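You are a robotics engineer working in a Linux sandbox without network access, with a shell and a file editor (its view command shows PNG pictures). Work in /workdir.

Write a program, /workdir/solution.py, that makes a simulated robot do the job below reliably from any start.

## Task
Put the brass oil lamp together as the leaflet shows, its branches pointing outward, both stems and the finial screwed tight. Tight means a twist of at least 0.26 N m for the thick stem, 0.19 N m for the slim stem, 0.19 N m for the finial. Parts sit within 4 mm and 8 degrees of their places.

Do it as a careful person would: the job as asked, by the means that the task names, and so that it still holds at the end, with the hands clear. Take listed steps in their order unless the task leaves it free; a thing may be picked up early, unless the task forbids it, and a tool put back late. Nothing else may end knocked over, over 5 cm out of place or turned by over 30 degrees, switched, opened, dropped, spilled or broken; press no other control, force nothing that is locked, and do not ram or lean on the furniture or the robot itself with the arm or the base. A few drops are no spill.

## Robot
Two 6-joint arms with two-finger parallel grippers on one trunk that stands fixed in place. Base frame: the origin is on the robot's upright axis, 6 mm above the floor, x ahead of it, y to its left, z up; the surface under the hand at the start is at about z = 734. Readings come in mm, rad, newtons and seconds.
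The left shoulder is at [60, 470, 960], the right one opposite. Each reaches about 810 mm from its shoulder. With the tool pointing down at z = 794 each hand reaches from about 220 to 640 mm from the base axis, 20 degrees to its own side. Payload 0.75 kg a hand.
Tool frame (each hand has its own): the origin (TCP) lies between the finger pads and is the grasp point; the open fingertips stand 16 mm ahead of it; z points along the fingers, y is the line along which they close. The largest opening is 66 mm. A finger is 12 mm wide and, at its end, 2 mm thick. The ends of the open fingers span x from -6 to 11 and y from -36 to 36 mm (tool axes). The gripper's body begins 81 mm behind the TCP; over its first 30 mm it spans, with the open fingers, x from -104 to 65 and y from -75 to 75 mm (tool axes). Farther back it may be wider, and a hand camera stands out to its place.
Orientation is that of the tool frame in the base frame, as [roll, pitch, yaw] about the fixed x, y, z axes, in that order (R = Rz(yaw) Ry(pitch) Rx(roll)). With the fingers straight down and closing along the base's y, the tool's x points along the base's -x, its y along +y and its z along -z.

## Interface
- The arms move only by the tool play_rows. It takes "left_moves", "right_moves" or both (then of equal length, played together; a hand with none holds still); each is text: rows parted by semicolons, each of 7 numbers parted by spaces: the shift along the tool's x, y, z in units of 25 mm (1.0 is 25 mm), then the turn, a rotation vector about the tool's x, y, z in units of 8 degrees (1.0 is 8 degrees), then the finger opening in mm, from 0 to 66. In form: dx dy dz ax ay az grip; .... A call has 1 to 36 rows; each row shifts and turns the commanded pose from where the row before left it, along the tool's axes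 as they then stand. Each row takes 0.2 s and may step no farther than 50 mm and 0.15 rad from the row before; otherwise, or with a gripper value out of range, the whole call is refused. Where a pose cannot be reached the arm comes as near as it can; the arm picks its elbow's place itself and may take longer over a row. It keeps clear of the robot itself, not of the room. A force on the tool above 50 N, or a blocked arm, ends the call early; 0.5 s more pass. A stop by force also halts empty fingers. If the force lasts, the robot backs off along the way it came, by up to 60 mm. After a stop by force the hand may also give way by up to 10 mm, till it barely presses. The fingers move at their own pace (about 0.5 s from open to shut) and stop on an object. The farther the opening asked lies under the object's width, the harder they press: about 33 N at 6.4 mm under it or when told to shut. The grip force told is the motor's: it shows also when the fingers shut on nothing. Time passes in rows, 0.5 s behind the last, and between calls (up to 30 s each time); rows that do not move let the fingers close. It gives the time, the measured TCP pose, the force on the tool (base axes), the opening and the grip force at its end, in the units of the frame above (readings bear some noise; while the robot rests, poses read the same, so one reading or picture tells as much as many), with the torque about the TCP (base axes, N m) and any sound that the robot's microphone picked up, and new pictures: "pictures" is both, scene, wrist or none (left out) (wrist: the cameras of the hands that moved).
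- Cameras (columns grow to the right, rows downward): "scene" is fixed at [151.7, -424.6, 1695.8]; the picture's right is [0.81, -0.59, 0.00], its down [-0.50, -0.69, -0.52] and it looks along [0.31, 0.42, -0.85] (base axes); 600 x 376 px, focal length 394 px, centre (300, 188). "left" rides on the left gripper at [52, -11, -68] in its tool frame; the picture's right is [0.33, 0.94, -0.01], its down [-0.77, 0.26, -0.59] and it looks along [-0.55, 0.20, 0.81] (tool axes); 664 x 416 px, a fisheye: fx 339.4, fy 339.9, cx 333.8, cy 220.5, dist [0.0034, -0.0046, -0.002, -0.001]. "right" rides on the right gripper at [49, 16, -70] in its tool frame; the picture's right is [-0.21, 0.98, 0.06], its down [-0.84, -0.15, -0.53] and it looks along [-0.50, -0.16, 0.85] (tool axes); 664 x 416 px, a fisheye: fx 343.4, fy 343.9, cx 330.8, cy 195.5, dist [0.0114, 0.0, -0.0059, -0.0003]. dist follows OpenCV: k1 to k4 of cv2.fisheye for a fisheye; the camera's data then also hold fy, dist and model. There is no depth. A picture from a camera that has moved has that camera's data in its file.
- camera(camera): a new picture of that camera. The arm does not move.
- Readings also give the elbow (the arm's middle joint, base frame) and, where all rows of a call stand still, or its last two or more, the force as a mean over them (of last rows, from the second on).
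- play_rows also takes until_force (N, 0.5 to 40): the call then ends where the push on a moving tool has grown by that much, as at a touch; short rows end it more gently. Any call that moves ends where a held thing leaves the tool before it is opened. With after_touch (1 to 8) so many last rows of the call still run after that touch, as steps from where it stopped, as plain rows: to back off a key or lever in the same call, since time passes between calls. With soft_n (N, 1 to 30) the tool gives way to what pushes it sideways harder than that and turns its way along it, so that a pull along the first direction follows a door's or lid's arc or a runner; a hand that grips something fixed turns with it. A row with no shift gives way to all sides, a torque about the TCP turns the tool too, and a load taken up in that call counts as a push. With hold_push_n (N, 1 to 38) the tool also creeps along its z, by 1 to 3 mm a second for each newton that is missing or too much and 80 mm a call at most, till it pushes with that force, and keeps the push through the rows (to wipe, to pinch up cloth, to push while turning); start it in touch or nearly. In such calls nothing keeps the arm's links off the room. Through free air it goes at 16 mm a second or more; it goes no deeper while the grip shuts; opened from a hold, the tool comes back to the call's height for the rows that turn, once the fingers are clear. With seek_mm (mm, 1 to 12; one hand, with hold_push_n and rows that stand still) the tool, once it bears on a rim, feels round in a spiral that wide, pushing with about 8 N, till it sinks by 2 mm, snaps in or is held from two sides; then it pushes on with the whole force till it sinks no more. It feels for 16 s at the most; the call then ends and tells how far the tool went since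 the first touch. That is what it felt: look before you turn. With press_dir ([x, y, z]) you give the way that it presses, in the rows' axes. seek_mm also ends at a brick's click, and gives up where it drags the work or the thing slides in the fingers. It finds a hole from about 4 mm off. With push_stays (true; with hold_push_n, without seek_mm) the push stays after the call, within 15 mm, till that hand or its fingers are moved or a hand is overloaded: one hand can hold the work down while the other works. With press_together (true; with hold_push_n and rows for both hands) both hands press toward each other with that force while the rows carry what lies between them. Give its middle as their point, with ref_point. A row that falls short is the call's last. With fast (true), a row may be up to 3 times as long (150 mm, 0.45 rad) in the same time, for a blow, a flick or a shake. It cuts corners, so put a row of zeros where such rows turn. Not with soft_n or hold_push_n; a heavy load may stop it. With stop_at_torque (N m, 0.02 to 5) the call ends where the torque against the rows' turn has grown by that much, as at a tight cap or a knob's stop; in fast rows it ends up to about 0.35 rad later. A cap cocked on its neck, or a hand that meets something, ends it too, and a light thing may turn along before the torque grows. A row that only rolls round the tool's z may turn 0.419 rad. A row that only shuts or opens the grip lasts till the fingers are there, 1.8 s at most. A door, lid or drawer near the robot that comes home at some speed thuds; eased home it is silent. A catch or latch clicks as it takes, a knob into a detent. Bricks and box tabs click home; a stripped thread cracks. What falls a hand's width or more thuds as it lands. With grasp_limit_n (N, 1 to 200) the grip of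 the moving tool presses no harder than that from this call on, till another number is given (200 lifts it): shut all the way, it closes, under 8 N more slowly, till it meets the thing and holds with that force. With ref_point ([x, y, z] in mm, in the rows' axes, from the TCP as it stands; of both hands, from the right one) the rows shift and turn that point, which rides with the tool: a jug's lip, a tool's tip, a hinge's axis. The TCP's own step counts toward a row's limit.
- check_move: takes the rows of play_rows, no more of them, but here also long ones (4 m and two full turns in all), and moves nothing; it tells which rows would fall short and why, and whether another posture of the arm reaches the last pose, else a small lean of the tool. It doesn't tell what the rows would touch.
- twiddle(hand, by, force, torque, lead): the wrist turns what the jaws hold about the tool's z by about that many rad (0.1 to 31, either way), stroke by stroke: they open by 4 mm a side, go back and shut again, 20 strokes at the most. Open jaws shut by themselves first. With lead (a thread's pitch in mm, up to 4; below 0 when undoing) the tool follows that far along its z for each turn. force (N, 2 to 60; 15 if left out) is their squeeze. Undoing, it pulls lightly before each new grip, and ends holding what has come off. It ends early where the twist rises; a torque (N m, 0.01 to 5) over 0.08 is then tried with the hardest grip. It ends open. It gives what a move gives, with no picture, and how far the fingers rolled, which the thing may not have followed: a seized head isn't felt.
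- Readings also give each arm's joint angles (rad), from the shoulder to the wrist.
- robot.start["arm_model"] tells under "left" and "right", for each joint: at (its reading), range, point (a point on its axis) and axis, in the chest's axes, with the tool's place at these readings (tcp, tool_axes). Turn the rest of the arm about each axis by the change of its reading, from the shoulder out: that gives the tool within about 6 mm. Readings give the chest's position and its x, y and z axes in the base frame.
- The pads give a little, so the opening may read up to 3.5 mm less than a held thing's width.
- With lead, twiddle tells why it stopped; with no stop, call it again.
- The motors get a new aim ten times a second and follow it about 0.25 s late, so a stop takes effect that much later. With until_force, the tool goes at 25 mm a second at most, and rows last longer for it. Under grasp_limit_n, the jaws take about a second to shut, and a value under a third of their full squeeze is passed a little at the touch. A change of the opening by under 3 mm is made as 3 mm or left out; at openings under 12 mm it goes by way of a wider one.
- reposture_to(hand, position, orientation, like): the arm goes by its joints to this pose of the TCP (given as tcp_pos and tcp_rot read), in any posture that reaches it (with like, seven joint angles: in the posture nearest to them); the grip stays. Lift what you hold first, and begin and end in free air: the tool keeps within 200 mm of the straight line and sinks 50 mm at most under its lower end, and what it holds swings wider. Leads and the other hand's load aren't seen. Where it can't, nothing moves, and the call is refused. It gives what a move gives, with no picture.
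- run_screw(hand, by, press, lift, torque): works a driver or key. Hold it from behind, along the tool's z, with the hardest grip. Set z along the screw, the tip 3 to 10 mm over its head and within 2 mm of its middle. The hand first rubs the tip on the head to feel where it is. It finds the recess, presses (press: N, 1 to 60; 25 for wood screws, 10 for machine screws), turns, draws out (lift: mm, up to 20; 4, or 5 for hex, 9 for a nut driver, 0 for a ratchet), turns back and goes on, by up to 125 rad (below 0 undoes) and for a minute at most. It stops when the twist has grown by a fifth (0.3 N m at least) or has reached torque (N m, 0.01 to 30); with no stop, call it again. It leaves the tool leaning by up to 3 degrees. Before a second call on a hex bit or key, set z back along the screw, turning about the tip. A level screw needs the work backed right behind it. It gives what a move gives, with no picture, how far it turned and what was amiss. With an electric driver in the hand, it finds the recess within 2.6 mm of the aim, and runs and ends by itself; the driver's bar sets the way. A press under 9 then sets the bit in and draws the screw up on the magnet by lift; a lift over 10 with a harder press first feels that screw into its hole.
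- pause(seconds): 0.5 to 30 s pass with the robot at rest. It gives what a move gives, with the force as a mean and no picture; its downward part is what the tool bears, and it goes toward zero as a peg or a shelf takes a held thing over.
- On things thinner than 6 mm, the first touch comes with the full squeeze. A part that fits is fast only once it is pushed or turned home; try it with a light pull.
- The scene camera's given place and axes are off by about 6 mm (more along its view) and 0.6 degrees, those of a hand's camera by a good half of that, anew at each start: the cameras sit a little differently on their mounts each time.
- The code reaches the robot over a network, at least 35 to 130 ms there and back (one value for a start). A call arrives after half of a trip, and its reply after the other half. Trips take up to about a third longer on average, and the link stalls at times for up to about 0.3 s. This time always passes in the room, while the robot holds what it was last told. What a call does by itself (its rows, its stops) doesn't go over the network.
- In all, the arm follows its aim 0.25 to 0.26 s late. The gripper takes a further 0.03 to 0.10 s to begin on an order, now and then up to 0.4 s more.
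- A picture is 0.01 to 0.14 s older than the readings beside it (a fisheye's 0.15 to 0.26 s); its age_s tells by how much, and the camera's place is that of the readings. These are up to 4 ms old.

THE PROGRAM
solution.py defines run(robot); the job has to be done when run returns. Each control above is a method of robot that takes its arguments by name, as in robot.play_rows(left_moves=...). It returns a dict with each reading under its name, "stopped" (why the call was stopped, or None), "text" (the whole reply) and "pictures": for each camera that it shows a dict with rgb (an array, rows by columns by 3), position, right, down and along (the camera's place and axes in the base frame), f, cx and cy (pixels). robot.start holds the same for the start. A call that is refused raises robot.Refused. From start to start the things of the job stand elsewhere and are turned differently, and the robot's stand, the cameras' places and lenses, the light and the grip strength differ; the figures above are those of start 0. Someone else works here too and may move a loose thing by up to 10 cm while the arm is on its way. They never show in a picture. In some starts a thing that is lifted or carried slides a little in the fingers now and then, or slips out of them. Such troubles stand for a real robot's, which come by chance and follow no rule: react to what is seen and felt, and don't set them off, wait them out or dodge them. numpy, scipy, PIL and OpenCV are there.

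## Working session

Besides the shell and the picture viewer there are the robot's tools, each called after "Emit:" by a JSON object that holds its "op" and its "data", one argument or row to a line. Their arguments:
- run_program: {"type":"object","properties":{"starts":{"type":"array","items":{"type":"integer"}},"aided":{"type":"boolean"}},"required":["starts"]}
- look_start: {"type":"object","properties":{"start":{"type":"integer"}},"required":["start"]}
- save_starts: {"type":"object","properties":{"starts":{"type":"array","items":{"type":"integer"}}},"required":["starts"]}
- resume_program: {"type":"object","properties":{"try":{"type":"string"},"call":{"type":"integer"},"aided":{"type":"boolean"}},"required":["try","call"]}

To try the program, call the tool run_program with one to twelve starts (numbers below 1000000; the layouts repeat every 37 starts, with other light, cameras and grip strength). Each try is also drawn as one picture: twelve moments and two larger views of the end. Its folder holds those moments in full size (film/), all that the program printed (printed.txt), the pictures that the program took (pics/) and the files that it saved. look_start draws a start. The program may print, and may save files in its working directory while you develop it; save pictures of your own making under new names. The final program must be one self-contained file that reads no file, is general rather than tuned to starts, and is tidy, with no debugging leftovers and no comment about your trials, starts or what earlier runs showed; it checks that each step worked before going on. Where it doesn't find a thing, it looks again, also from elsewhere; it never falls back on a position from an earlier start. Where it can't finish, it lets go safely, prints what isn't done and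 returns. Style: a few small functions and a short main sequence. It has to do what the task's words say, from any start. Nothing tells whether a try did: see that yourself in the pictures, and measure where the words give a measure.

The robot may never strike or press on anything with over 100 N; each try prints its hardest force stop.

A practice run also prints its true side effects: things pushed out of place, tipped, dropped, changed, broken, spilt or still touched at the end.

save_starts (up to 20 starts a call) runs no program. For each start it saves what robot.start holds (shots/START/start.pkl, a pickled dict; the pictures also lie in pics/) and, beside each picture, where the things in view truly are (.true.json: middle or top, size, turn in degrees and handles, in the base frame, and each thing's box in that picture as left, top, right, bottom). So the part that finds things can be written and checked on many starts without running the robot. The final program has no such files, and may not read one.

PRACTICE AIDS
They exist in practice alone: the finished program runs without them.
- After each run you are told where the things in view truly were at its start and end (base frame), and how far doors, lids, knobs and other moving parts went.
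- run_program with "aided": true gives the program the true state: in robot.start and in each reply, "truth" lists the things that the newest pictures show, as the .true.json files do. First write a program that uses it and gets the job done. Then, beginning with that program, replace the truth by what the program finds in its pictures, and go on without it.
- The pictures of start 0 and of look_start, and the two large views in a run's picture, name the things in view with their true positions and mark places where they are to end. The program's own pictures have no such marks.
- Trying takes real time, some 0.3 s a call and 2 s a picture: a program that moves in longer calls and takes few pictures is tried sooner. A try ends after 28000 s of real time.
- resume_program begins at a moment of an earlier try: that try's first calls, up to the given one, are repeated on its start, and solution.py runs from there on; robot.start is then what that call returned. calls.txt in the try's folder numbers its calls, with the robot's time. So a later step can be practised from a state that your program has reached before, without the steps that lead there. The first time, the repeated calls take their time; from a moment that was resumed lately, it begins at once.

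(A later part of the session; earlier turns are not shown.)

```bash
cd /workdir && cat src/g_world.py src/i_plan.py
```

```text
# ---------------------------------------------------------------- what stands around

# Boxes on the boards: x, y and half the size along x, y, and the height of the top.
BLOCKS = [(x, *rest) for x in (-105, -35, 35, 105) for rest in ((-100, 11, 11, 40), (-46, 8, 5, 25))]
PEGS = [(-105, y, 2.5, 2.5, 21) for y in (-90, 0, 90)]
PLATFORM, MAST = np.array([185, 900, 845]), np.array([230, 260, 2000])
HALF_TABLE = 760


def box_distance(points, half):
    beyond = np.abs(points) - half
    return norm(np.maximum(beyond, 0)) + np.minimum(beyond.max(-1), 0)


def map_distance(region):
    return np.float32(5 * (ndimage.distance_transform_edt(~region) - ndimage.distance_transform_edt(region)))


def on_map(layer, points):
    return sample(layer, (points[..., 1] - MAP_Y[0]) / 5, (points[..., 0] - MAP_X[0]) / 5)


def darkness(views, spots):
    """How much darker the views show spots than what lies right around them."""
    points = spots[:, None] + 7.5 * np.array([0 * X, X, Y, -X, -Y])
    found = []
    for view in views:
        pixels = view.project(points)
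        light = at(view.rgb[..., 0].astype(np.float32), pixels)[at(view.open, pixels).all(1)] + 5
        found.extend(np.log(light[:, 1:].mean(1) / light[:, 0]) if norm(view.eye - spots.mean(0)) < 400 else [])
    return np.median(found)


class World:
    """The arms, the table, the boards with their blocks and pegs, and the parts that no hand holds."""

    def __init__(self, arms, bench, views):
        self.arms, self.height, self.scale, self.boards = arms, *bench[:2], board_poses(bench)
        self.shapes = {name: Shape(name, self.scale) for name in SOLIDS}
        self.parts, self.lamp, self.lost, self.hints = [], [], [], np.zeros((0, 3))
        self.chance, self.doubt, self.site = np.random.default_rng(0), 0, None
        self.place_boxes(views)
        self.map_table(views)

    def place_boxes(self, views):
        ways = [board @ turn(2, yaw) for board in self.boards for yaw in (0, np.pi)]
        spots = lambda boxes, z: self.scale * np.array([(x, y, z) for x, y, *_ in boxes])
        blocked = np.argmax([darkness(views, apply(T, spots(BLOCKS[::2], 40))) for T in ways])
        pegged = max(ways[:2] if blocked > 1 else ways[2:], key=lambda T: darkness(views, apply(T, spots(PEGS, 15))))
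        self.boxes = [(T @ shift(self.scale * np.array([x, y, 0])), self.scale * np.array(half))
                      for T, boxes in ((ways[blocked], BLOCKS), (pegged, PEGS)) for x, y, *half in boxes + [(0, 0, *BOARD)]]

    def map_table(self, views):
        """Maps the distance to where the bare table ends, and to the leaflet and the cloths that lie at its back."""
        cells = grid(MAP_X, MAP_Y, [self.height + 1]).reshape(len(MAP_X), -1, 3)
        green = from_above(views, 'table', self.height) > 0.4 * from_above(views, 'open', self.height)
        wide = map_distance(map_distance(green | (self.ground_distance(cells) < 0)) > 36) < 38
        outskirts = (np.abs(cells[..., 0] - 480) > 315) | (np.abs(cells[..., 1]) > 710)
        beyond = ndimage.binary_propagation(wide & outskirts, mask=wide)
        self.inland, self.foreign = map_distance(beyond), map_distance(beyond & (cells[..., 0] > 480))

    def missing(self):
        known = [part.name for part in self.parts + [arm.held for arm in self.arms if arm.held]]
        return [shape for shape in self.shapes.values() for _ in range(shape.count - known.count(shape.name))]

    def loose(self, name=None):
        return [part for part in self.parts if part not in self.lamp and name in (None, part.name)]

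    def other(self, arm):
        return self.arms[arm is self.arms[0]]

    def nearest(self, point):
        return min(self.arms, key=lambda arm: norm(arm.shoulder - point))

    @property
    def builder(self):
        return self.nearest(self.site)

    @property
    def thuds(self):
        return sum(arm.thuds for arm in self.arms)

    def ground_distance(self, points):
        gaps = points[..., 2] - self.height
        low = gaps < 110
        points, least = points[low], gaps[low]
        for T, half in self.boxes:
            near = np.abs(points[:, 1] - T[1, 3]) < norm(half[:2]) + 70
            least[near] = np.minimum(least[near], box_distance(apply(inv(T), points[near]), half))
        gaps[low] = least
        return gaps

    def aside(self, points):
        return np.abs(points[..., 1] - self.boards[:, 1, 3].mean())

    def is_table(self, points):
        return (on_map(self.inland, points) > 0) & (self.aside(points) < HALF_TABLE) & (points[..., 0] < MAP_X[-1])

    def distance(self, points, ignore=()):
        """The distance to anything but the arms. The leaflet is tall and leans back, and walls may stand at the table's ends."""
        height, aside = points[..., 2] - self.height, self.aside(points)
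        foreign = np.maximum(on_map(self.foreign, points) + 0.25 * height, height - np.where(aside < 410, 270, 35))
        robot = np.minimum(box_distance(points, PLATFORM), box_distance(points + 300 * X, MAST))
        gaps = np.minimum.reduce([self.ground_distance(points), foreign, robot, HALF_TABLE - aside])
        for part in set(self.parts) - set(ignore):
            near = norm(points - part.middle) < part.shape.radius + 70
            gaps[near] = np.minimum(gaps[near], part.distance(points[near]))
        return gaps

    def has_room(self, part):
        """Whether a part rests on something without reaching into it."""
        points = apply(part.pose, part.shape.body[:100])
        gaps = np.min([self.ground_distance(points)] + [other.distance(points) for other in self.parts if other is not part], 0)
        return np.mean(gaps < -1) < 0.2 and gaps.min() < 12

    def teeters(self, part):
        """Whether a part that can roll lies on a board's very edge."""
        centres = apply(inv(self.boards) @ part.pose, part.shape.body.mean(0))
        return part.name in TIGHT and -7 < box_distance(centres[:, :2], self.scale * BOARD[:2]).min() < 1

    def screen(self, view):
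        """Classifies a view, taking it that a part may lie behind the blocks or the other hand."""
        mask, other = np.ones_like(view.open), self.other(view.arm)
        for piece in *finger_pieces(other.width), *PALM_BOXES:
            view.cover(mask, apply(other.tool, piece.reshape(-1, 3)))
        mask = cv2.erode(mask, np.ones((7, 7), np.uint8))
        for T, half in self.boxes[:len(BLOCKS)]:
            view.cover(mask, apply(T, grid([-half[0], half[0]], [-half[1], half[1]], [14, half[2]])))
        view.classify(mask)
# ---------------------------------------------------------------- choosing grasps and places

# Where a round part is gripped, by preference: height, radius, and how far ahead of the TCP that lies.
GRIPS = {'drip dish': [(13, 13, 10)], 'spouted dish': [(13.5, 13, 10)], 'hub': [(15, 28.2, 6)],
         'thick stem': [(30, 17.3, 6), (27, 17.3, 12)], 'slim stem': [(50, 12.4, 6), (50, 12.4, 12), (18, 7.5, 10)],
         'finial': [(10, 12.4, 9.5), (12, 12.4, 12), (5, 12.4, 12)], 'cup': [(25, 21.5, 7), (24, 21.5, 12)]}
STUDS = {'foot': [(50, 3.6, 4)], 'thick stem': [(76, 3.6, 12)], 'slim stem': [(87, 3.6, 12)]}
# The part that carries each part, the seats on it, and how far the part sinks onto them.
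SEATS = {'drip dish': ('foot', [shift(33.7 * Z)], 27), 'thick stem': ('foot', [shift(50.2 * Z)], 9),
         'hub': ('thick stem', [shift(57 * Z)], 31), 'slim stem': ('thick stem', [shift(78.7 * Z)], 9),
         'branch': ('hub', turn(2, circle(4)) @ shift([21, 0, 24]) @ turn(1, 0.03), 23),
         'cup': ('branch', [shift([PIN_REACH, 0, 9.2])], 10),
         'spouted dish': ('slim stem', [shift(71.5 * Z)], 27), 'finial': ('slim stem', [shift(89.2 * Z)], 10)}
TIGHT = {'thick stem': 0.26, 'slim stem': 0.19, 'finial': 0.19}
ROLL_RANGE = 2.4

# The tool's pose in a part's frame, the part's width there, the opening to come with and how awkward that is.
GRASP = np.dtype([('pose', float, (4, 4)), ('width', float), ('opening', float), ('cost', float)])


class Seat(collections.namedtuple('Seat', 'carrier name number')):
    @property
    def pose(self):
        T = SEATS[self.name][1][self.number]
        return self.carrier.pose @ pose(T[:3, :3], self.carrier.shape.scale * T[:3, 3])

    @property
    def depth(self):
        return self.carrier.shape.scale * SEATS[self.name][2]

    @property
    def leeway(self):
        """How far aside a seated part may seem to be."""
        return 5 if self.name == 'branch' else 8

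    @property
    def outward(self):
        """The way from which a part comes in to hover over the seat, if the stem doesn't let it come from above."""
        return self.pose[:3, 0] * (self.name == 'branch')

    def home(self, part):
        """The pose on the seat that is nearest to a part's own."""
        local = inv(self.pose) @ part.pose
        return self.pose @ turn(2, np.arctan2(local[1, 0] - local[0, 1], local[0, 0] + local[1, 1]) * (part.shape.symmetry > 1))


def free_seats(world, name):
    carrier, places, _ = SEATS[name]
    seats = [Seat(part, name, number) for part in world.lamp if part.name == carrier for number in range(len(places))]
    return [seat for seat in seats if all(seat != part.seat for part in world.lamp)]


def branch_grips(scale):
    """Grips on a branch's flat faces and on its narrow ones: pose, width, depth and cost."""
    places = [(point, normal, 7.3, 11) for point, normal in zip(BRANCH_LINE[2:9], BRANCH_NORMALS[2:9])]
    for (x, z), (nx, nz), thickness, breadth in places + [((23.5, 15), (0.4, 0.9), 7.3, 11), ((0, -11), (1, 0), 7.3, 8)]:
        point = scale * np.array([x, 0, z])
        for flip in -1, 1:
            for angle in circle(24):
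                yield frame(point, -Z, flip * Y) @ turn(1, angle), thickness, 7 if z > 0 else 11.5, z < 0
            for side, lean in grid([-1, 1], np.radians([0, -20, 20, -40, 40])):
                yield frame(point, side * Y, [flip * nx, 0, flip * nz]) @ turn(1, lean), breadth, 11.5, abs(lean)


@functools.cache
def grasps(shape, by_stud=False):
    """All grasps of a shape: (spin, grasp)."""
    if shape.name == 'branch':
        grips = list(branch_grips(shape.scale))
    else:
        grips = [(shift(shape.scale * height * Z) @ turn(1, np.pi + lean), 2 * radius, depth, abs(lean) + 2 * rank)
                 for rank, (height, radius, depth) in enumerate((STUDS if by_stud else GRIPS)[shape.name])
                 for lean in circle(36) - np.pi]
    poses, widths, depths, costs = (np.array(column * 2) for column in zip(*grips))
    spare, aside = np.repeat([18, 10], len(grips)), 0 if shape.name in TIGHT else 2
    spins = turn(2, circle(shape.symmetry if shape.symmetry < 5 else ROUND))
    table = np.recarray((len(spins), len(poses)), GRASP)
    table.pose, table.width = spins[:, None] @ poses @ shift(-aside * X - depths[:, None] * Z), shape.scale * widths
    table.opening, table.cost = np.minimum(table.width + spare, OPEN), costs + 6 / spare
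    balls = move_balls(table.pose[0], finger_balls(table.width[0]))
    return table[:, (shape.distance(balls[..., :3]) > balls[..., 3] - 2).all(1)]


def hold(arm):
    """The grasp that an arm has on its part, as its only option."""
    return np.rec.array([(inv(arm.held.pose), arm.grasp.width, arm.grasp.opening, 0)], GRASP)


def best_first(options, costs):
    """The grasps that remain possible with further costs."""
    options = options.copy()
    options.cost += costs
    return options[np.argsort(options.cost)[:np.isfinite(options.cost).sum()]]


def strain(q):
    return np.exp(-np.minimum(q - JOINT_LOW, JOINT_HIGH - q) / 0.12).sum(-1)


def access(world, arm, tools, openings, squeeze_by=0):
    """The cost of reaching each pose along the open fingers and of leaving it upward; infinite where that can't be."""
    ways = [tools @ shift(-back * Z) for back in (2.5, 12, 30, 60)] + [shift(up * Z) @ tools for up in (25, 55)]
    q, other = arm.inverse(np.array(ways)), world.other(arm)
    slack = (squeeze_by - 2) / 100 * np.array([1, 1, 10 if squeeze_by < 2 else 1, 1, 1, 1])
    fine = (in_range(q, slack) & (np.abs(q - q[0]).max(-1) < 0.9)).all(0)
    costs = np.where(fine, strain(q).max(0), np.inf)
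    others = laden_balls(other, other.q) if other.held else arm_balls(other, PARK, OPEN)
    for step in q:
        fine = np.isfinite(costs)
        gaps = gaps_around(world, arm_balls(arm, step[fine], np.broadcast_to(openings, fine.shape)[fine]), others)
        costs[fine] += np.where(gaps.min(-1) > 1.3 - squeeze_by, 0.8 * np.exp(-gaps / 2).sum(-1), np.inf)
    return costs


def pick_options(world, arm, part, squeeze_by):
    """The grasps by which an arm can take a part, each at its best spin."""
    table = grasps(part.shape)
    costs = access(world, arm, part.pose @ table.pose, table.opening, squeeze_by) + world.doubt * world.chance.random(table.shape)
    return best_first(table[costs.argmin(0), range(table.shape[1])], costs.min(0))


def socket_bearing(world, hubs):
    """The angle from a hub's first socket to where it would point straight away from the arm, whose wrist can't turn so far."""
    away = -apply(inv(hubs), world.builder.shoulder)
    return np.arctan2(away[..., 1], away[..., 0])


def seat_options(world, arm, shape, options, squeeze_by, pivot=0):
    """The free seats, the tool's poses (seat, spin, grasp) that put a held part on them, and their costs."""
    seats = free_seats(world, shape.name)
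    spins = turn(2, circle(1 if shape.symmetry == 1 else ROUND))
    tools = np.array([seat.pose for seat in seats])[:, None, None] @ spins[:, None] @ options.pose @ turn(1, pivot)
    costs = access(world, arm, tools, options.opening, squeeze_by)
    if shape.name == 'hub':
        costs += 2 + 2 * np.cos(4 * socket_bearing(world, tools @ inv(options.pose)))
    return seats, tools, costs + 3 * (1 + tools[..., 2, 2]) + norm(options.pose[:, :2, 3]) / 15


def seatable(world, arm, shape, options, squeeze_by=0):
    """The grasps from which a part can be seated, the rather if it may also pivot between the pads."""
    options = best_first(options, seat_options(world, arm, shape, options, squeeze_by)[2].min((0, 1)))
    risks = [np.isinf(seat_options(world, arm, shape, options, 0, pivot)[2]).all((0, 1)) for pivot in (-0.17, 0.17)]
    return best_first(options, 2 * np.sum(risks, 0))


def hand_gaps(giver, given, taker, options):
    """How near two hands on one part come to each other, on their ways to it and from it too, for each option of the taker."""
    def swept(arm, grasp):
        palm = move_balls(inv(arm.tool), arm_balls(arm, arm.q, 0))[len(UPPER_ARM) + len(FOREARM):-2 * len(FINGER)]
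        return np.concatenate([move_balls(grasp.pose @ shift(-back * Z), balls) for back, width in
                               ((0, grasp.width), (0, grasp.opening), (35, grasp.opening)) for balls in (palm, finger_balls(width))], -2)
    balls = swept(taker, options)
    return (ball_distance(balls[..., :3], swept(giver, given)) - 1.3 * balls[..., 3]).min(-1)


def beside(giver, given, taker, options):
    """The taker's options that leave room for the giver's hand."""
    gaps = hand_gaps(giver, given, taker, options)
    return best_first(options, np.where(gaps > 3, 20 / gaps, np.inf))


def ease(world, arm, tools):
    """The cost of holding a hand out in each pose; infinite where it has too little room or can't draw back."""
    q = arm.inverse(tools[:, None] @ shift([0 * Z, -60 * Z]))
    fine = in_range(q, -np.array([0.05, 0.05, 0.3, 0.1, 0.1, 0.1])).all(1) & (np.ptp(q, axis=1).max(1) < 0.9)
    for chunk in chunks(np.flatnonzero(fine), 300):
        balls = arm_balls(arm, q[chunk], OPEN)
        fine[chunk] = (world.distance(balls[..., :3]) - balls[..., 3] > 25).all((1, 2))
    return np.where(fine, strain(q).mean(1), np.inf)


def offers(world, giver):
    """Poses of a tool, low over the table, in which it can hold a part out to the other hand, and their costs."""
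    spots = grid(np.arange(330, 640, 75), np.arange(-240, 241, 80), world.height + np.array([110, 170, 260]))
    spots = spots[(world.distance(spots) > 80) & (on_map(world.inland, spots) > 90)]
    bearing, slope, roll = grid(circle(12), np.radians([80, 100, 120, 140, 160]), circle(18)).T
    tools = (shift(spots)[:, None] @ turn(2, bearing) @ turn(1, slope) @ turn(2, roll)).reshape(-1, 4, 4)
    costs = np.concatenate([ease(world, giver, chunk) for chunk in chunks(tools, 5000)]) + (tools[:, 2, 3] - world.height) / 100
    return tools[np.isfinite(costs)], costs[np.isfinite(costs)]


def plan_handover(world, giver, shape, options):
    """The grasp from which a part can be passed on toward its seat, the tool's pose for that and the other hand's grasp."""
    if giver is world.builder and shape.name != 'branch':
        return None
    taker, table, (tools, tool_costs) = world.other(giver), grasps(shape), offers(world, giver)
    finals = np.tile(seatable(world, taker, shape, table[0])[:60], (len(table), 1))
    finals.pose = turn(2, circle(len(table)))[:, None] @ finals.pose
    back = seatable(world, giver, shape, table[0])[:giver is world.builder]
    for wanted in finals.ravel(), *(beside(giver, last, taker, table[0])[:120] for last in back):
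        pairs = [(given.cost + taken.cost, given, taken) for given in options[:60] for taken in beside(giver, given, taker, wanted)[:60]]
        pairs, found = sorted(pairs, key=lambda pair: pair[0]), []
        for cost, given, taken in pairs[:20] + pairs[20::len(pairs) // 150 + 1]:
            costs = tool_costs + ease(world, taker, tools @ (inv(given.pose) @ taken.pose)) if len(found) < 6 else np.inf
            if np.isfinite(costs).any():
                found.append((cost + costs.min(), (given, tools[costs.argmin()], taken)))
        if found:
            return cheapest(found)


def attitudes(shape, options):
    """The ways to set a part down from each grasp, lowest point at height 0, and their costs; the last ones let it topple."""
    if shape.name == 'branch':
        turns = [(turn(1, 0.13), 0), (turn(0, np.pi / 2), 0), (turn(0, -np.pi / 2), 0)]
    else:
        tilts = [(np.radians(tilt), 20) for tilt in shape.tilts[1:]] + [(0.2, 2)] * (shape.name == 'finial')
        turns = [(pose(), 0)] + [(turn(1, side * tilt), cost) for tilt, cost in tilts for side in (-1, 1)]
    turns = [(T @ turn(2, np.arctan2(*options.pose[:, :2, 1].T) * (shape.symmetry > 1)), cost) for T, cost in turns]
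    for T, cost in turns + [(turn(0, np.pi + lean) @ inv(options.pose), 60) for lean in (-0.7, 0.7, 0)]:
        yield shift(-np.c_[apply(T, shape.middle)[:, :2], apply(T, shape.skin)[..., 2].min(1)]) @ T, cost


def free_spots(world, arm, part):
    """Level spots with room for a part, handy for an arm and for the one nearest to the lamp, with their costs."""
    spots = grid(np.arange(270, 700, 30), np.arange(-660, 661, 30), world.height + world.scale * np.array([0, BOARD[2]]))
    reach = norm((part.shape.skin - part.shape.middle)[:, :2]).max() + 12
    level = np.abs(world.ground_distance(spots[:, None] + apply(turn(2, circle(16)), reach * X))).max(1) < 0.5
    things = [(other.middle, other.shape.radius + 50 * (other in world.lamp)) for other in world.parts if other is not part]
    things += [(T[:3, 3], norm(half[:2])) for T, half in world.boxes if half[0] < 50]
    room = np.min([norm((spots - middle)[:, :2]) - radius for middle, radius in things], 0) - reach
    fine = level & (room > 0) & (on_map(world.inland, spots) > reach + 50)
    spots = spots[fine]
    own, builder = (norm((spots - either.shoulder)[:, :2]) for either in (arm, world.builder))
    awkward = np.maximum(np.abs(builder - 420) - 110, 0) + np.maximum(own - 620, 0)
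    costs = awkward / 20 + 30 / (room[fine] + 10) + norm(spots - part.middle) / 300 + world.doubt * world.chance.random(len(spots))
    return [(spots[k], costs[k]) for k in np.argsort(costs)[:80]]


def best_rest(world, arm, part, options, squeeze_by=0):
    """The least cost of setting a part down, with the grasp and the part's pose for it."""
    best, spots = (np.inf, None, None), free_spots(world, arm, part)
    for attitude, extra in attitudes(part.shape, options):
        for spot, spot_cost in spots:
            if options.cost.min() + extra + spot_cost + 2 < best[0]:
                rests = (shift(spot) @ turn(2, circle(16)))[:, None] @ attitude
                facing = rests[..., :2, 2] @ unit((spot - arm.shoulder)[:2]) * (extra > 10)
                stranded = (rests[..., 2, 2] > 0.9) * (part.name == 'branch') * (norm((spot - world.builder.shoulder)[:2]) > 590)
                total = access(world, arm, rests @ options.pose, options.opening, squeeze_by) + 70 * stranded
                total += options.cost + extra + spot_cost + 3 * facing + world.doubt * world.chance.random(total.shape)
                yaw, k = np.unravel_index(total.argmin(), total.shape)
                best = min(best, (total.min(), options[k], rests[yaw, k]), key=lambda found: found[0])
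    return best


def plan_pick(world, part, options, wanted):
    """The arm and grasp that take a part straight to its seat, else to the other hand, else to a better place; or None."""
    direct = [(found[0].cost, (arm, found[0])) for arm in options
              if wanted and len(found := seatable(world, arm, part.shape, options[arm]))]
    if direct:
        return cheapest(direct)
    for arm in sorted(options, key=lambda arm: options[arm][0].cost):
        if plan := wanted and plan_handover(world, arm, part.shape, options[arm]):
            return arm, plan[0]
    rests = {arm: best_rest(world, arm, part, options[arm][:12]) for arm in options}
    return cheapest([(np.inf, None)] + [(cost, (arm, grasp)) for arm, (cost, grasp, _) in rests.items()])


def lamp_spot(world, foot):
    """Where the foot should stand: one arm can screw there, the other is near, and it can slide there."""
    spots = grid(np.arange(290, 600, 8), np.arange(-260, 261, 8), [world.height + 6])
    ring = apply(turn(2, circle(24)), (foot.shape.radius + 12) * X)
    way = np.linspace([*foot.middle[:2], world.height + 6], spots, 7)[1:, :, None] + ring
    near, far = np.sort([norm((spots - arm.shoulder)[:, :2]) for arm in world.arms], 0)
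    crowding = sum(np.maximum(170 - norm(spots - part.middle), 0) for part in world.loose() if part is not foot)
    across = sum(spots[:, 1] * part.middle[1] < 0 for part in world.loose() if part.name in TIGHT)
    costs = (np.maximum(near - 505, 0) / 2 + far / 30 + crowding / 40 + 2.5 * across + norm(spots - foot.middle) / 200
             + (6 - world.distance(way, [foot])).max(2).sum(0) / 3 + np.maximum(foot.shape.radius + 15 - on_map(world.inland, spots), 0))
    return spots[costs.argmin()]
```

```bash
cd /workdir && cat src/k_hands.py src/j_watch.py && cat dev/lib.py dev/top.py
```

```text
# ---------------------------------------------------------------- taking and leaving parts


def come_to(world, arm, T, way, least):
    travel(world, arm, arm.inverse(stand_off(world, arm, T, way, least)))


def let_go(world, arm, opening):
    """Opens the hand, which leaves its part to the world, and draws it back."""
    part = arm.held and arm.carried()
    arm.held = None
    arm.give_way()
    arm.jaws(opening)
    world.parts += [part] if part else []
    retreat(world, arm, -arm.tool[:3, 2])
    arm.grip = OPEN
    return part


def close_on(world, arm, part, grasp):
    T, arm.grip = part.pose @ grasp.pose, grasp.opening
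    arm.slide(T @ shift(-28 * Z), 8)
    arm.creep(T, 10 * Z, 4)
    arm.jaws(0)
    debug('  seize', arm.name, part, 'width', arm.width, round(grasp.width, 1), 'tool z', T[:3, 2], 'at', grasp.pose[:3, 3].round())  # DEV
    if not -3.5 < arm.width - grasp.width < 4.5:
        let_go(world, arm, grasp.opening)
        raise Trouble(f'the fingers missed the {part.name}')


def seize(world, arm, part, grasp, views):
    """Closes a hand on a part, after a last look that it is still there."""
    T = part.pose @ grasp.pose
    come_to(world, arm, T, -T[:3, 2], 60)
    confirm(world, part, [*views, snap(world, arm)])
    close_on(world, arm, part, grasp)
    world.parts.remove(part)
    held = inv(arm.tool) @ part.pose
    arm.held = Part(part.shape, shift(-(held @ grasp.pose)[1, 3] * Y) @ held)
    arm.grasp = grasp.copy()
    arm.grasp.width = arm.width


def lift(world, arm):
    """Raises the held part till it has room, but lets go of it if it doesn't come."""
    T, height = stand_off(world, arm, arm.forward(arm.goal), Z), arm.tool[2, 3]
    if T[2, 3] > height + 15:
        arm.slide(shift((height + 20 - T[2, 3]) * Z) @ T, 10, free=False)
        debug('  lifted', round(arm.tool[2, 3] - height, 1))  # DEV
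        if arm.tool[2, 3] < height + 5:
            raise Trouble(f'the {let_go(world, arm, arm.grasp.opening).name} is stuck')
    arm.slide(T, 10)


def pick(world, arm, part, grasp, views):
    park(world, world.other(arm))
    seize(world, arm, part, grasp, views if views[0].arm is arm else examine(world, arm, part))
    lift(world, arm)


def set_down(world, arm):
    """Lowers the held part till it rests in a free place."""
    park(world, world.other(arm))
    rest = best_rest(world, arm, arm.carried(), hold(arm), 2)[2]
    if rest is None:
        raise Trouble(f'there is no place for the {arm.held.name}')
    come_to(world, arm, rest @ inv(arm.held.pose), Z, 30)
    part = arm.carried()
    settle([([part], arm.tool, IN_HAND / 2)], [snap(world, arm)])
    debug('  in hand', to_twist(inv(arm.tool) @ part.pose @ inv(arm.held.pose)))  # DEV
    arm.held.pose = inv(arm.tool) @ part.pose
    T = rest @ inv(arm.held.pose)
    arm.slide(shift(12 * Z) @ T, 8)
    arm.sink((arm.tool - T)[2, 3] + 1, 1)
    debug('  set down', (arm.tool - T)[:3, 3])  # DEV
    let_go(world, arm, arm.grasp.opening)


def drag(world, arm, part, way, views):
    """Slides a part by its stud over the table, taking some of its weight off that."""
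    options = grasps(part.shape, by_stud=True).ravel()
    ends = np.array([part.pose, shift(way) @ part.pose])[:, None] @ options.pose
    costs = access(world, arm, ends, options.opening, 3).sum(0) + np.nan_to_num(np.ptp(arm.inverse(ends), axis=0)).sum(-1)
    options = best_first(options, costs - 2 * np.abs(ends[0, :, :3, 1] @ unit(way)))
    if not len(options):
        raise Trouble(f'the {part.name} cannot be grasped')
    seize(world, arm, part, options[0], views)
    target, held, arm.held = arm.tool[:3, 3] + way, arm.held, None
    relief = min(0.4 * part.shape.weight, PAYLOAD)
    try:
        for _ in range(4):
            arm.slide(shift((target - arm.tool[:3, 3]) * [1, 1, 0]) @ arm.forward(arm.goal), 8, push=-relief, free=False)
            debug('  dragged', arm.tool[:3, 3] - target)  # DEV
    finally:
        arm.held = held
        let_go(world, arm, OPEN)


def hand_over(world, giver, meeting, grasp):
    taker = world.other(giver)
    travel(world, giver, giver.inverse(meeting))
    part = giver.carried()
    world.parts.append(part)
    try:
        seize(world, taker, part, grasp, examine(world, taker, part))
    finally:
        world.parts = [other for other in world.parts if other is not part]
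    giver.held = None
    let_go(world, giver, giver.grasp.opening)
    park(world, giver)
    return taker


def ways_to_take(world, part, squeeze_by):
    return {arm: found for arm in world.arms if len(found := pick_options(world, arm, part, squeeze_by))}


def in_the_way(world, wanted):
    """The loose parts that keep the hands from their best grasps on the wanted ones."""
    bare = copy.copy(world)
    for part in wanted:
        bare.parts = [*world.lamp, part]
        for arm, options in ways_to_take(bare, part, 3).items():
            balls = arm_balls(arm, arm.inverse(part.pose @ options[0].pose), options[0].opening)
            yield from (other for other in world.loose() if other is not part and (other.distance(balls[:, :3]) < balls[:, 3] + 8).any())


def fetch(world, name):
    """Picks up a part that is about to roll away, else such a part, else one that lies in its way, and tells the arm."""
    search(world, name)
    wanted, teetering = world.loose(name), filter(world.teeters, world.loose())
    for parts, squeeze_by in (teetering, 0), (wanted, 0), (wanted, 3), (in_the_way(world, wanted), 3), (wanted, 6):
        ranked = [(min(found[0].cost for found in options.values()), part)
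                  for part in parts if (options := ways_to_take(world, part, squeeze_by))]
        for _, part in sorted(ranked, key=lambda pair: pair[0]):
            arm = world.nearest(part.middle)
            park(world, world.other(arm))
            views = examine(world, arm, part)
            if plan := plan_pick(world, part, ways_to_take(world, part, squeeze_by), part.name == name):
                pick(world, plan[0], part, plan[1], views)
                return plan[0]
    part = wanted[world.doubt % len(wanted)]
    arm = world.nearest(part.middle)
    views = examine(world, arm, part)
    if name in STUDS:
        drag(world, arm, part, 40 * unit((arm.shoulder - part.middle) * [1, 1, 0]), views)
    raise Trouble(f'the {name} could not be picked up where it lay')
# ---------------------------------------------------------------- keeping track of the parts

# Joint poses from which a hand's camera sees its half of the table from many sides.
SURVEY = np.array([
    (0.4, -0.1, 2.2, 0.1, 1.1, 0.0), (0.6, -0.3, 2.3, -0.3, 0.9, 0.8), (0.9, 0.8, 0.7, 0.2, 1.7, 1.0),
    (1.0, 0.9, 0.7, -0.5, 1.2, 2.7), (-0.1, 0.8, 0.9, 0.7, 1.8, 1.7), (0.1, 0.7, 1.1, 0.9, 1.8, 0.3),
    (0.3, 0.8, 1.0, -0.7, 1.8, -1.9), (0.6, 0.8, 0.9, -0.9, 1.6, -2.7), (0.8, 0.6, 1.0, -0.4, 1.1, -2.5),
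    (0.5, 0.5, 1.4, 0.0, 0.7, -2.2), (0.4, 0.0, 2.1, 0.3, 0.9, -1.5)])
OUTER_SURVEY = np.array([(0.3, -0.1, 2.2, -0.5, 0.6, -1.5), (0, 0.6, 1.1, 0.2, 1.7, -2.7), (0, 0.6, 1.2, 0.7, 1.3, 2.4)])
IN_HAND = np.array([3, 1.5, 3, 0.03, 0.1, 0.04])
ON_TABLE = np.array([5, 5, 2, 0.006, 0.006, 0.15])
ON_SEAT = np.array([0.5, 0.6, 0.5, 0.03, 0.02, 0.02])
SEEN, GONE = 0.45, -0.3


def tour(arm, poses, lift):
    for q in poses:
        arm.go(q + [0, -lift, lift, 0, 0, 0])
        yield arm.picture()


def scan(arm, lift):
    """Views of an arm's half of the table, the last ones from as far out as its board leaves room for."""
    views = list(tour(arm, SURVEY, lift))
    arm.lens.learn_colours(views)
    _, y, _ = spot_board([view.classify() for view in views])
    views += [view.classify() for view in tour(arm, OUTER_SURVEY - [np.clip((abs(y) - 160) / 500, 0, 0.5), 0, 0, 0, 0, 0], lift)]
    arm.go(PARK)
    return views


def survey(arms, lift):
    """Looks over the table with both hands, calibrates the arms on it and finds the parts."""
    for arm in arms:
        arm.set_errors(np.zeros(18))
        arm.go(PARK)
    views = [view for arm in arms for view in scan(arm, lift)]
    bench, matched = calibrate(arms, views)
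    debug('bench', bench, matched)  # DEV
    if matched < 0.2:
        raise Trouble('the boards were not found')
    for view in views:
        view.place()
    world = World(arms, bench, views)
    for view in views:
        world.screen(view)
        keep_view(world, view)  # DEV
    recognise(world, views, [200, -720], [800, 720])
    return world


def find_bench(robot):
    arms = [Arm(name, robot) for name in ('left', 'right')]
    for lift in 0, 0.12, 0.24:
        try:
            return survey(arms, lift)
        except (Trouble, ValueError) as trouble:
            print(f'{trouble}; looking again from higher up')


def skin_of(*parts):
    return np.vstack([apply(part.pose, part.shape.balls[:12, :3]) for part in parts])


def forget_gone(world, views):
    """Drops the loose parts that the views show not to be in their place."""
    for part in world.loose():
        near = [view for view in views if view.share(part) > 0.7 and norm(view.eye - part.middle) < 300]
        if len(near) > 1 and likeness(part, near, world.parts) < 0.2 and refit(part, near, world.parts) < 0.35:
            debug('  gone', part)  # DEV
            world.parts.remove(part)


def comb(world, spot):
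    """Looks at a spot from all sides and brings the world up to date around it."""
    arm = world.nearest(spot)
    park(world, world.other(arm))
    points = [*spot[:2], world.height + 30] + apply(turn(2, circle(8)), 40 * X)
    views = look_around(world, arm, points, 6, world.loose(), distances=(210, 280))
    forget_gone(world, views)
    recognise(world, views, spot[:2] - 170, spot[:2] + 170)


def search(world, name):
    """Looks for missing parts where one was lost and where stray brass showed, and for a needed one all over the table."""
    hints, world.hints = world.hints[::len(world.hints) // 1500 + 1], world.hints[:0]
    while len(hints) and len(world.lost) < 5:
        world.lost.insert(0, hints[(cdist(hints, hints) < 30).sum(1).argmax()])
        hints = hints[norm(hints - world.lost[0]) > 110]
    while world.lost and world.missing():
        comb(world, world.lost.pop())
    world.lost = []
    for spot in grid([380, 580], [0, -230, 230, -460, 460], [world.height]):
        if not world.loose(name):
            comb(world, spot)
    if not world.loose(name):
        raise Trouble(f'no {name} is to be seen')


def confirm(world, part, views):
    """Fits a loose part to close views, and forgets it if they don't all show it."""
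    score = refit(part, views, world.parts)
    if part.name == 'branch':
        twin = Part(part.shape, part.pose @ shift(world.scale * np.array([73, 0, 5])) @ turn(1, np.pi))
        twin_score = refit(twin, views, set(world.parts) - {part})
        score, part.pose = (twin_score, twin.pose) if twin_score > score else (score, part.pose)
    elif part.pose[2, 2] > 0.997:
        part.pose = frame(part.middle, Z, part.pose[:3, 1]) @ shift(-part.shape.middle)
    debug('  confirm', part, round(score, 2), round(likeness(part, views[-1:], world.parts), 2))  # DEV
    if score < SEEN or likeness(part, views[-1:], world.parts) < -0.1:
        world.parts.remove(part)
        world.lost.append(part.middle)
        raise Trouble(f'the {part.name} is not where it was')


def examine(world, arm, part):
    """Confirms a part in two close views, or in the best two of three."""
    agreement = lambda pair: refit(copy.copy(part), pair, set(world.parts) - {part})
    views = look_around(world, arm, skin_of(part), 2, [part])
    if agreement(views) < 0.7:
        views = max(itertools.combinations(look_around(world, arm, skin_of(part), 1, [part], views), 2), key=agreement)
    confirm(world, part, views)
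    return views


def watch(world, arm, seat, part, count, taken=()):
    """Views from the side of a seat on the lamp and of the part that is meant for it."""
    points = np.vstack([skin_of(part), apply(seat.pose, grid([-6, 6], [-6, 6], [-8, 15]))])
    return look_around(world, arm, points, count, [seat.carrier, part], taken, slopes=(10, 22, 34), distances=(170, 215, 280))


def measure(world, views, rattling=(), *bodies):
    """Fits the lamp to views, and with it further bodies and those of some parts that have play in their seats."""
    foot, apart = world.lamp[0], [part for parts, *_ in bodies for part in parts]
    foot.pose = frame(foot.pose[:3, 3], Z, foot.pose[:3, 1])
    lamp = [part for part in world.lamp if part not in apart]
    for part in lamp[1:]:
        part.pose = part.seat.home(part)
    settle([(lamp, foot.pose, ON_TABLE), *bodies], views, blurs=(4, 3, 2.4, 1.8, 1.3), most=60)
    own = [([part], part.pose, ON_SEAT) for part in rattling if part.name == 'branch']
    lamp = [part for part in lamp if all(part not in parts for parts, *_ in own)]
    settle([(lamp, foot.pose, ON_TABLE), *own, *bodies], views, blurs=(1.8, 1.3, 1, 0.7, 0.5, 0.5))


def move_lamp(world, views, T):
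    move = T @ inv(world.lamp[0].pose)
    for part in world.lamp:
        part.pose = move @ part.pose
    measure(world, views)


def try_lamp(world, views, T):
    """Fits the lamp from a pose of its foot, turning it too, and tells how well it then agrees with the views, and its pose."""
    foot = world.lamp[0]
    move_lamp(world, views, T)
    turned = foot.pose @ turn(2, np.linspace(-0.8, 0.8, 17))
    lamps = [[Part(part.shape, T @ inv(foot.pose) @ part.pose) for part in world.lamp] for T in turned]
    scores = [sum(likeness(part, views, lamp) for part in lamp if part.shape.symmetry < 5) for lamp in lamps]
    move_lamp(world, views, turned[np.argmax(scores)])
    return np.mean([likeness(part, views, world.parts) for part in world.lamp]), foot.pose


def spot_lamp(world, views):
    """Shifts and turns the lamp to where the views show it."""
    foot = world.lamp[0]
    points = np.vstack([apply(part.pose, part.shape.skin[:60] - part.shape.normals[:60]) for part in world.lamp[:5]])
    steps = grid(*[np.arange(-112, 113, 4)] * 2, [0])
    marks = np.array([at(view.marks, view.project(steps[:, None] + points)) for view in views])
    step = steps[np.argmax(np.minimum(marks, 3 * marks).mean((0, 2)) - norm(steps) / 1000)]
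    tries = [try_lamp(world, views, T) for T in [foot.pose] * int(norm(step) > 5) + [shift(step) @ foot.pose]]
    len(tries) > 1 and debug('  spot', step, [round(score, 2) for score, _ in tries])  # DEV
    if tries[-1][0] < tries[0][0]:
        move_lamp(world, views, tries[0][1])
import glob,pickle,sys,time,json
sys.path.insert(0,'/workdir/dev')
for _f in sorted(glob.glob('/workdir/src/*.py')): exec(compile(open(_f).read(),_f,'exec'))
exec(open('/workdir/dev/ckpt.py').read())
def debug(*a): print(*a)
from mont import mont
from truth import things
np.set_printoptions(precision=2, suppress=True, linewidth=170)
def start(i): return pickle.load(open(f'/workdir/shots/{i}/start.pkl','rb'))
class Stub:
    def __init__(s,st): s.start=st
def load(run,i):
    arms={h:Arm(h,Stub(start(i))) for h in('left','right')}; V=[]
    for v in pickle.load(open(f'/workdir/runs/{run:03d}_start{i}/views.pkl','rb')):
        a=arms[v['h']]; a.read(v['last']); V.append(View(a,v['c'])); V[-1].raw=v
    return arms,V
def overlay(v):
    im=v.rgb[...,::-1].copy(); im[v.open==0]=im[v.open==0]//2+np.uint8([60,0,30]); im[(v.marks==0)&(v.open>0)]=(120,0,0)
    for u in v.lens.project(v.edge).round().astype(int): im[u[1],u[0]]=(255,255,0)
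    return im
def overlay(v):
    im=v.rgb[...,::-1].copy(); im[v.open==0]=im[v.open==0]//2+np.uint8([60,0,30]); im[(v.marks==0)&(v.open>0)]=(120,0,0)
    for u in v.lens.project(v.brass_rim[0]).round().astype(int): im[u[1],u[0]]=(255,255,0)
    for u in v.lens.project(v.table_rim[0]).round().astype(int): im[u[1],u[0]]=(255,0,255)
    return im
def prep(run,i):
    arms,V=load(run,i); A=[arms['left'],arms['right']]
    for a in A: a.lens.learn_colours([v for v in V if v.arm is a])
    for v in V: v.classify()
    bench,share=calibrate(A,V)
    for v in V: v.place(); v.classify()
    return A,V,bench,share
def cached(run,i):
    import os
    f=f'/workdir/tmp/cal_{run}_{i}.pkl'
    if not os.path.exists(f):
        A,V,bench,share=prep(run,i); pickle.dump(([a.errors for a in A],bench),open(f,'wb')); return A,V,bench
    E,bench=pickle.load(open(f,'rb')); arms,V=load(run,i); A=[arms['left'],arms['right']]
    for a,e in zip(A,E): a.lens.learn_colours([v for v in V if v.arm is a]); a.set_errors(e)
    for v in V: v.place(); v.classify()
    return A,V,bench
def alltruth(V):
    T={}
    for v in V:
        for o in v.raw['truth']: T[(o['name'],tuple(np.round(np.array(o['centre'])/6)))]=o
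    return list(T.values())
def draw(im,v,part,cam=None,col=(0,0,255),S=1,o=(0,0)):
    cam=inv(part.pose)@(v.pose if cam is None else cam); sh=part.shape; r=unit(sh.skin-cam[:3,3])
    g=sh.graze(np.tile(cam[:3,3],(len(r),1)),r)[0]
    for u in v.lens.project(apply(inv(cam),sh.skin[g>-.12])): cv2.circle(im,tuple(((u-o+.5)*S-.5).round().astype(int).tolist()),int(S>2.5),col,-1)
def crop(v,part,cam=None,size=300,others=()):
    cam=v.pose if cam is None else cam
    u=v.lens.project(apply(inv(cam)@part.pose,part.shape.skin)); c=(u.max(0)+u.min(0))/2; r=np.ptp(u,axis=0).max()/2+10; S=size/(2*r); o=c-r
    im=np.ascontiguousarray(v.rgb[...,::-1]); im[v.open==0]=im[v.open==0]//2+np.uint8([40,0,20])
    im=cv2.warpAffine(im,np.array([[S,0,(.5-o[0])*S-.5],[0,S,(.5-o[1])*S-.5]]),(size,size),flags=cv2.INTER_CUBIC)
    for u in v.lens.project(v.brass_rim[0]): cv2.circle(im,tuple(((u-o+.5)*S-.5).round().astype(int).tolist()),0,(255,255,0),-1)
    for p in (part,*others): draw(im,v,p,cam,S=S,o=o)
    return im
def more(A,run,i=0,idx=None):
    arms={a.name:a for a in A}; V=[]
    for v in pickle.load(open(f'/workdir/runs/{run:03d}_start{i}/views.pkl','rb')):
        a=arms[v['h']]; a.read(v['last']); V.append(View(a,v['c'])); V[-1].raw=v; V[-1].classify()
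    return V
def log5(A):
    arms={a.name:a for a in A}; V=[]
    for n,k,r,_ in pickle.load(open('/workdir/runs/005_start0/log.pkl','rb')):
        if n!='camera': last=r
        elif k['camera'] in arms:
            a=arms[k['camera']]; a.read(last); V.append(View(a,r['pictures'][a.name])); V[-1].classify()
    return V
def envelope(data,size=480):
    sh=data[0][0].shape; R=np.hypot(*sh.skin[:,:2].T).max()/sh.scale+4; Hh=sh.skin[:,2].max()/sh.scale+4; S=size/max(R,Hh+4)
    im=np.zeros((int((Hh+4)*S)+1,int(R*S)+1),np.float32)
    for part,views,cams in data:
        _,e,r,o=rim_near(part,views,cams,900); L=inv(part.pose); e=apply(L,e); r=r@L[:3,:3].T; o=o@L[:3,:3].T
        g,w=part.shape.graze(e,r); ok=(np.abs(g)<4)&(dot(part.shape.gradient(w),o)>0.3)
        P=(w[ok,None]+np.linspace(-3,3,13)[:,None]*r[ok,None]).reshape(-1,3)/part.shape.scale
        u,v=(np.hypot(P[:,0],P[:,1])*S).astype(int),((Hh-P[:,2])*S).astype(int); k=(u<im.shape[1])&(v>=0)&(v<im.shape[0]); np.add.at(im,(v[k],u[k]),1)
    im=np.dstack([np.clip(np.sqrt(im/np.percentile(im[im>0],98))*255,0,255).astype(np.uint8)]*3)
    for k in range(0,100,5):
        if k*S<im.shape[1]: im[:,int(k*S),0]=255 if k%10==0 else 130
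        if k<Hh: im[int((Hh-k)*S),:,0]=255 if k%10==0 else 130
    vv,uu=np.indices(im.shape[:2]); d=sh.distance(sh.scale*np.dstack([uu/S,uu*0,Hh-vv/S])); im[np.abs(d)<.6/S]=(0,0,255)
    return im

def world_of(i):
    A,V,bench=cached(20 if i in (0,1,4,5,9,12) else 21,i)
    for a in A: a.q=PARK; a.relax()
    W=World(A,bench,V)
    for v in V: W.screen(v)
    return W,V
def getview(run,n,W=None):
    w,d,truth=thaw(open(f'/workdir/runs/{run}/v_{n}.pkl','rb').read()); v=View.__new__(View); v.__dict__.update(d); v.place(); w.screen(v); v.world,v.truth=w,truth; return v
def getfit(run,n):
    W,ids=thaw(open(f'/workdir/runs/{run}/f_{n}.pkl','rb').read()); return W,[getview(run,i) for i in ids]
def allparts(W): return W.parts+[W.fitted] if getattr(W,'fitted',None) else W.parts+[Part(a.held.shape,a.tool@a.held.pose) for a in W.arms if a.held]
def ids(run,kind): return sorted(int(f.split('_')[-1][:-4]) for f in glob.glob(f'/workdir/runs/{run}/{kind}_[0-9]*.pkl'))
def upright(v,centre,half,parts=(),size=400,marks=True):
    """Rectified crop looking at centre, z up, half = mm at the centre's distance."""
    C=frame(v.eye,centre-v.eye,-Z+.01*X); f=size/2*norm(centre-v.eye)/half
    vv,uu=np.indices((size,size)); P=apply(C,np.dstack([uu-size/2,vv-size/2,uu*0+f]).reshape(-1,3)); u=v.project(P)
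    im=np.ascontiguousarray(at(v.rgb,u).reshape(size,size,3)[...,::-1]); h=(at(v.open,u)==0).reshape(size,size); im[h]=im[h]//2+np.uint8([40,0,20])
    def dots(P,col):
        p=apply(inv(C),P); p=p[p[:,2]>0]; p=(p[:,:2]/p[:,2:]*f+size/2).round().astype(int); p=p[((p>=0)&(p<size)).all(1)]; im[p[:,1],p[:,0]]=col
    if marks: dots(apply(v.pose,v.brass_rim[0]*100),(255,255,0))
    for p in parts:
        S=apply(p.pose,p.shape.skin); dots(S[p.passing(v.eye,unit(S-v.eye))>-.15],(0,0,255))
    return im
"""top.py file.pkl ... : top view of worlds"""
from lib import *
def top(W,S=.5,extra=()):
    xs,ys=np.arange(850,150,-1/S),np.arange(750,-750,-1/S); G=grid(xs,ys,[0]).reshape(len(xs),len(ys),3)
    im=np.zeros(G.shape,np.uint8); im[on_map(W.inland,G)>0]=(70,110,70); im[on_map(W.foreign,G)<0]=(160,160,160)
    im[W.ground_distance(G+(W.height+6)*Z)<0]=(40,60,110); im[W.ground_distance(G+(W.height+18)*Z)<0]=(0,0,0)
    pt=lambda p:(int((750-p[1])*S),int((850-p[0])*S))
    for p in allparts(W):
        for s in apply(p.pose,p.shape.skin[:500]): cv2.circle(im,pt(s),0,(40,200,240),-1)
    for b in [*[x for a in W.arms for x in arm_balls(a,a.q,a.width)],*extra]: cv2.circle(im,pt(b),int(b[3]*S),(255,150,150),1)
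    return im
if __name__=='__main__': mont([top(thaw(open(f,'rb').read())) for f in sys.argv[1:]],2,'/workdir/tmp/top.png')
```

```bash
cd /workdir && cat runs/047_start58/log.txt | cut -c1-220 | head -120; cat dev/fake.sh; cat dev/fake.py
```

```text
90 bench [ 735.91    1.01  540.33  272.94    0.04  445.46 -351.02   -0.05    0.  ] 0.5870857222853729
== 90 foot t=154 real=182
96   confirm <foot [543.6 -49.2 765.1] tilt 0.0> 0.93 0.85
100   confirm <foot [543.6 -49.  765.2] tilt 0.0> 0.89 0.84
109    creep -3.4,0.6,1.0 -0.3,0.1,0.7
110   seize left <foot [543.6 -49.  765.2] tilt 0.0> width 7.4 7.3 tool z [ 0.85 -0.15 -0.5 ] at [-2.  1. 54.]
  >> 111 play_rows stopped in row 21 (left hand): the held thing left the tool; the commanded pose is now the measured one
stopped in row 21 (left hand): the held thing left the tool; the commanded pose is now the measured one; trying again
   at 114 ['add_next', 'place_foot', 'drag', 'slide', 'follow', 'play']
== 114 foot t=208 real=235
123   confirm <foot [418.4  32.3 769.4] tilt 15.1> 0.38 0.47
the foot is not where it was; trying again
   at 123 ['add_next', 'place_foot', 'examine', 'confirm']
== 123 foot t=227 real=254
142    foot          [0.97 0.97] <foot [440.8  21.9 764.7] tilt 0.1> 6163
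148   confirm <foot [441.2  22.1 765.3] tilt 0.0> 0.93 0.88
152   confirm <foot [440.9  22.2 765.2] tilt 0.0> 0.95 0.87
160    creep -0.3,-0.3,4.5 0.7,0.5,-0.6
161   seize left <foot [440.9  22.2 765.2] tilt 0.0> width 7.4 7.3 tool z [-0.03 -0.17 -0.98] at [ 1.  3. 54.]
162   dragged [22.05  6.97  1.  ]
163   dragged [1.71 4.   0.69]
164   dragged [-1.67  2.24  0.63]
165   dragged [-1.51  1.89  0.39]
== 168 foot t=308 real=336
175   confirm <foot [368.6  60.3 764.9] tilt 0.0> 0.92 0.83
== 175 drip dish t=325 real=351
END 175 325.3 351
export OMP_NUM_THREADS=1 OPENBLAS_NUM_THREADS=1
cd /workdir; python3 dev/fake.py 0 1 2 3 4 5 6 7 8 18 19 20 21 25 26 27 28 29 > tmp/o1 2>&1 & python3 dev/fake.py 9 10 11 12 13 14 15 16 17 22 23 24 30 31 32 33 34 36 > tmp/o2 2>&1; wait; cat tmp/o1 tmp/o2 | awk '{n=gsub(/TROUBLE/,""); s=gsub(/ S[0-9]/,""); h=gsub(/ H[0-9]/,""); print $1,"T"n,"S"s,"H"h,substr($0,length($0)-40)}'
"""Offline run of the whole plan with ideal execution: fake.py i j k"""
import sys; sys.path.insert(0,'/workdir/dev')
exec(open('/workdir/dev/lib.py').read())
import traceback
cv2.setNumThreads(1)
LOG=[]; N=[0,0]
def debug(*a): pass
def checkpoint(world,name): LOG.append('| '+name[:2]+':'); open(f'/workdir/tmp/fake_{I}_{len(world.lamp)}.pkl','wb').write(freeze(world))
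def keep_view(*a): pass
keep_fit=keep_view
def on_trouble(world):
    if sum('TROUBLE' in l for l in LOG)>3: raise Trouble()
    LOG.append('TROUBLE<%s %s>'%(sys.exc_info()[1],[f.name for f in traceback.extract_tb(sys.exc_info()[2])][2:]))
def play(s,aims,**k): s.q=s.goal; s.aim=aims[-1]; s.width=max(s.grip,getattr(s,'w',0)); N[0]+=1; N[1]+=len(aims)*.2+.5
Arm.play=play
def sink(s,depth,push): s.slide(shift(-(depth-1)*Z)@s.tool)
Arm.sink=sink
class V:
    def __init__(s,arm): s.arm=arm; s.eye=(arm.tool@arm.mount)[:3,3]; N[0]+=2; N[1]+=1.2
def snap(world,arm): return V(arm)
def confirm(world,part,views):
    if part.name!='branch' and part.pose[2,2]>.997: part.pose=frame(part.middle,Z,part.pose[:3,1])@shift(-part.shape.middle)
def measure(*a): pass
def settle(*a,**k): pass
def spot_lamp(*a): pass
def likeness(*a): return 1
def refit(*a): return 1
Arm.is_fast=lambda s:True
def search(world,name):
    if not world.loose(name): raise Skip
class Skip(Exception): pass
def screw(world,part):
    arm,_=grip_upright(world,part,-ROLL_RANGE); arm.twist(4.7); arm.twist(-3); let_go(world,arm,OPEN)
_close=close_on
def close_on(world,arm,part,grasp):
    arm.w=grasp.width; _close(world,arm,part,grasp)
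    b=arm_balls(arm,arm.q,grasp.opening); g=(world.distance(b[:,:3],[part])-b[:,3]).min()
    LOG.append(arm.name[0]+'%.0f'%np.degrees(np.arccos(-arm.tool[2,2]*.99999))+('@%.0f'%apply(grasp.pose,9*Z)[0] if part.name=='branch' else '@%.0f'%apply(grasp.pose,9*Z)[2] if part.name in TIGHT else '')+('!%.0f'%g if g<1 else ''))
_sd=set_down
def set_down(world,arm):
    _sd(world,arm); p=world.parts[-1]; LOG.append('S%.0f(%d,%d)'%(np.degrees(np.arccos(p.pose[2,2].clip(-1,1))),*p.middle[:2]))
    if p.pose[2,2]>.97 and p.name!='branch': p.pose=shift(p.pose[:3,3]-Z*world.ground_distance(p.pose[None,:3,3]))
_ho=hand_over
def hand_over(world,g,m,t):
    LOG.append('H%.0f/%.0f'%(hand_gaps(g,hold(g)[0],world.other(g),t),m[2,3]-world.height)); return _ho(world,g,m,t)
_ins=insert
def insert(world,arm):
    s=_ins(world,arm); LOG.append('I%.0f'%np.degrees(np.arccos(-arm.tool[2,2]*.99999))); return s
_route=route; RS=[]
def old_route(world, arm, goal):
    ends, chance = np.array([arm.goal, goal]), np.random.default_rng(0)
    for k in range(300):
        detour = ends - [0, min(0.07 * k, 0.45), 0, 0, 0, 0]
        if k > 6: detour = detour + chance.random((2, 6)) * (detour[::-1] - detour) + chance.normal(0, 0.15 + k % 100 / 300, (2, 6))
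        corners = [*np.clip(detour, JOINT_LOW, JOINT_HIGH)[:2 * k], goal]
        if way_is_free(world, arm, [arm.goal, *corners], 25 - k / 20): return corners,k
    return None,300
def route(world,arm,goal):
    t=time.time(); c=_route(world,arm,goal); t=time.time()-t
    if not c: LOG.append('noroute')
    if 'RS' in os.environ:
        o,k=old_route(world,arm,goal)
        if k>6: RS.append((k,int(length(arm.goal,*o)) if o else 0,int(length(arm.goal,*c)) if c else 0,round(t,1)))
    return c
import os,atexit; atexit.register(lambda:RS and sys.stdout.write(f'{len(RS)} {np.mean(RS,0)} {[r for r in RS if r[0]>100 or not r[2]]}\n'))
def print(*a,**k): pass
for I in map(int,sys.argv[1:]):
    W=thaw(open(f'/workdir/tmp/world_{I}.pkl','rb').read()); W.site=W.site if W.lamp else None; W.doubt=0; t=time.time(); LOG.clear(); N[:]=0,0
    try:
        for name in LEAFLET[len(W.lamp):]:
            try:
                if not put_in_place(W): raise Trouble()
            except Skip: p=Part(W.shapes[name],free_seats(W,name)[0].pose); W.parts.append(p); W.lamp.append(p); LOG.append('-')
        for a in W.arms: park(W,a)
    except Trouble: LOG.append('FAILED')
    except Exception: LOG.append(traceback.format_exc()[-700:])
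    sys.stdout.write(f'{I} d={[int(norm((W.lamp[0].middle-a.shoulder)[:2])) for a in W.arms] if W.lamp else 0} '+' '.join(LOG)+' n=%d sim=%.0f cpu=%.0fs\n'%(*N,time.time()-t)); sys.stdout.flush()
```

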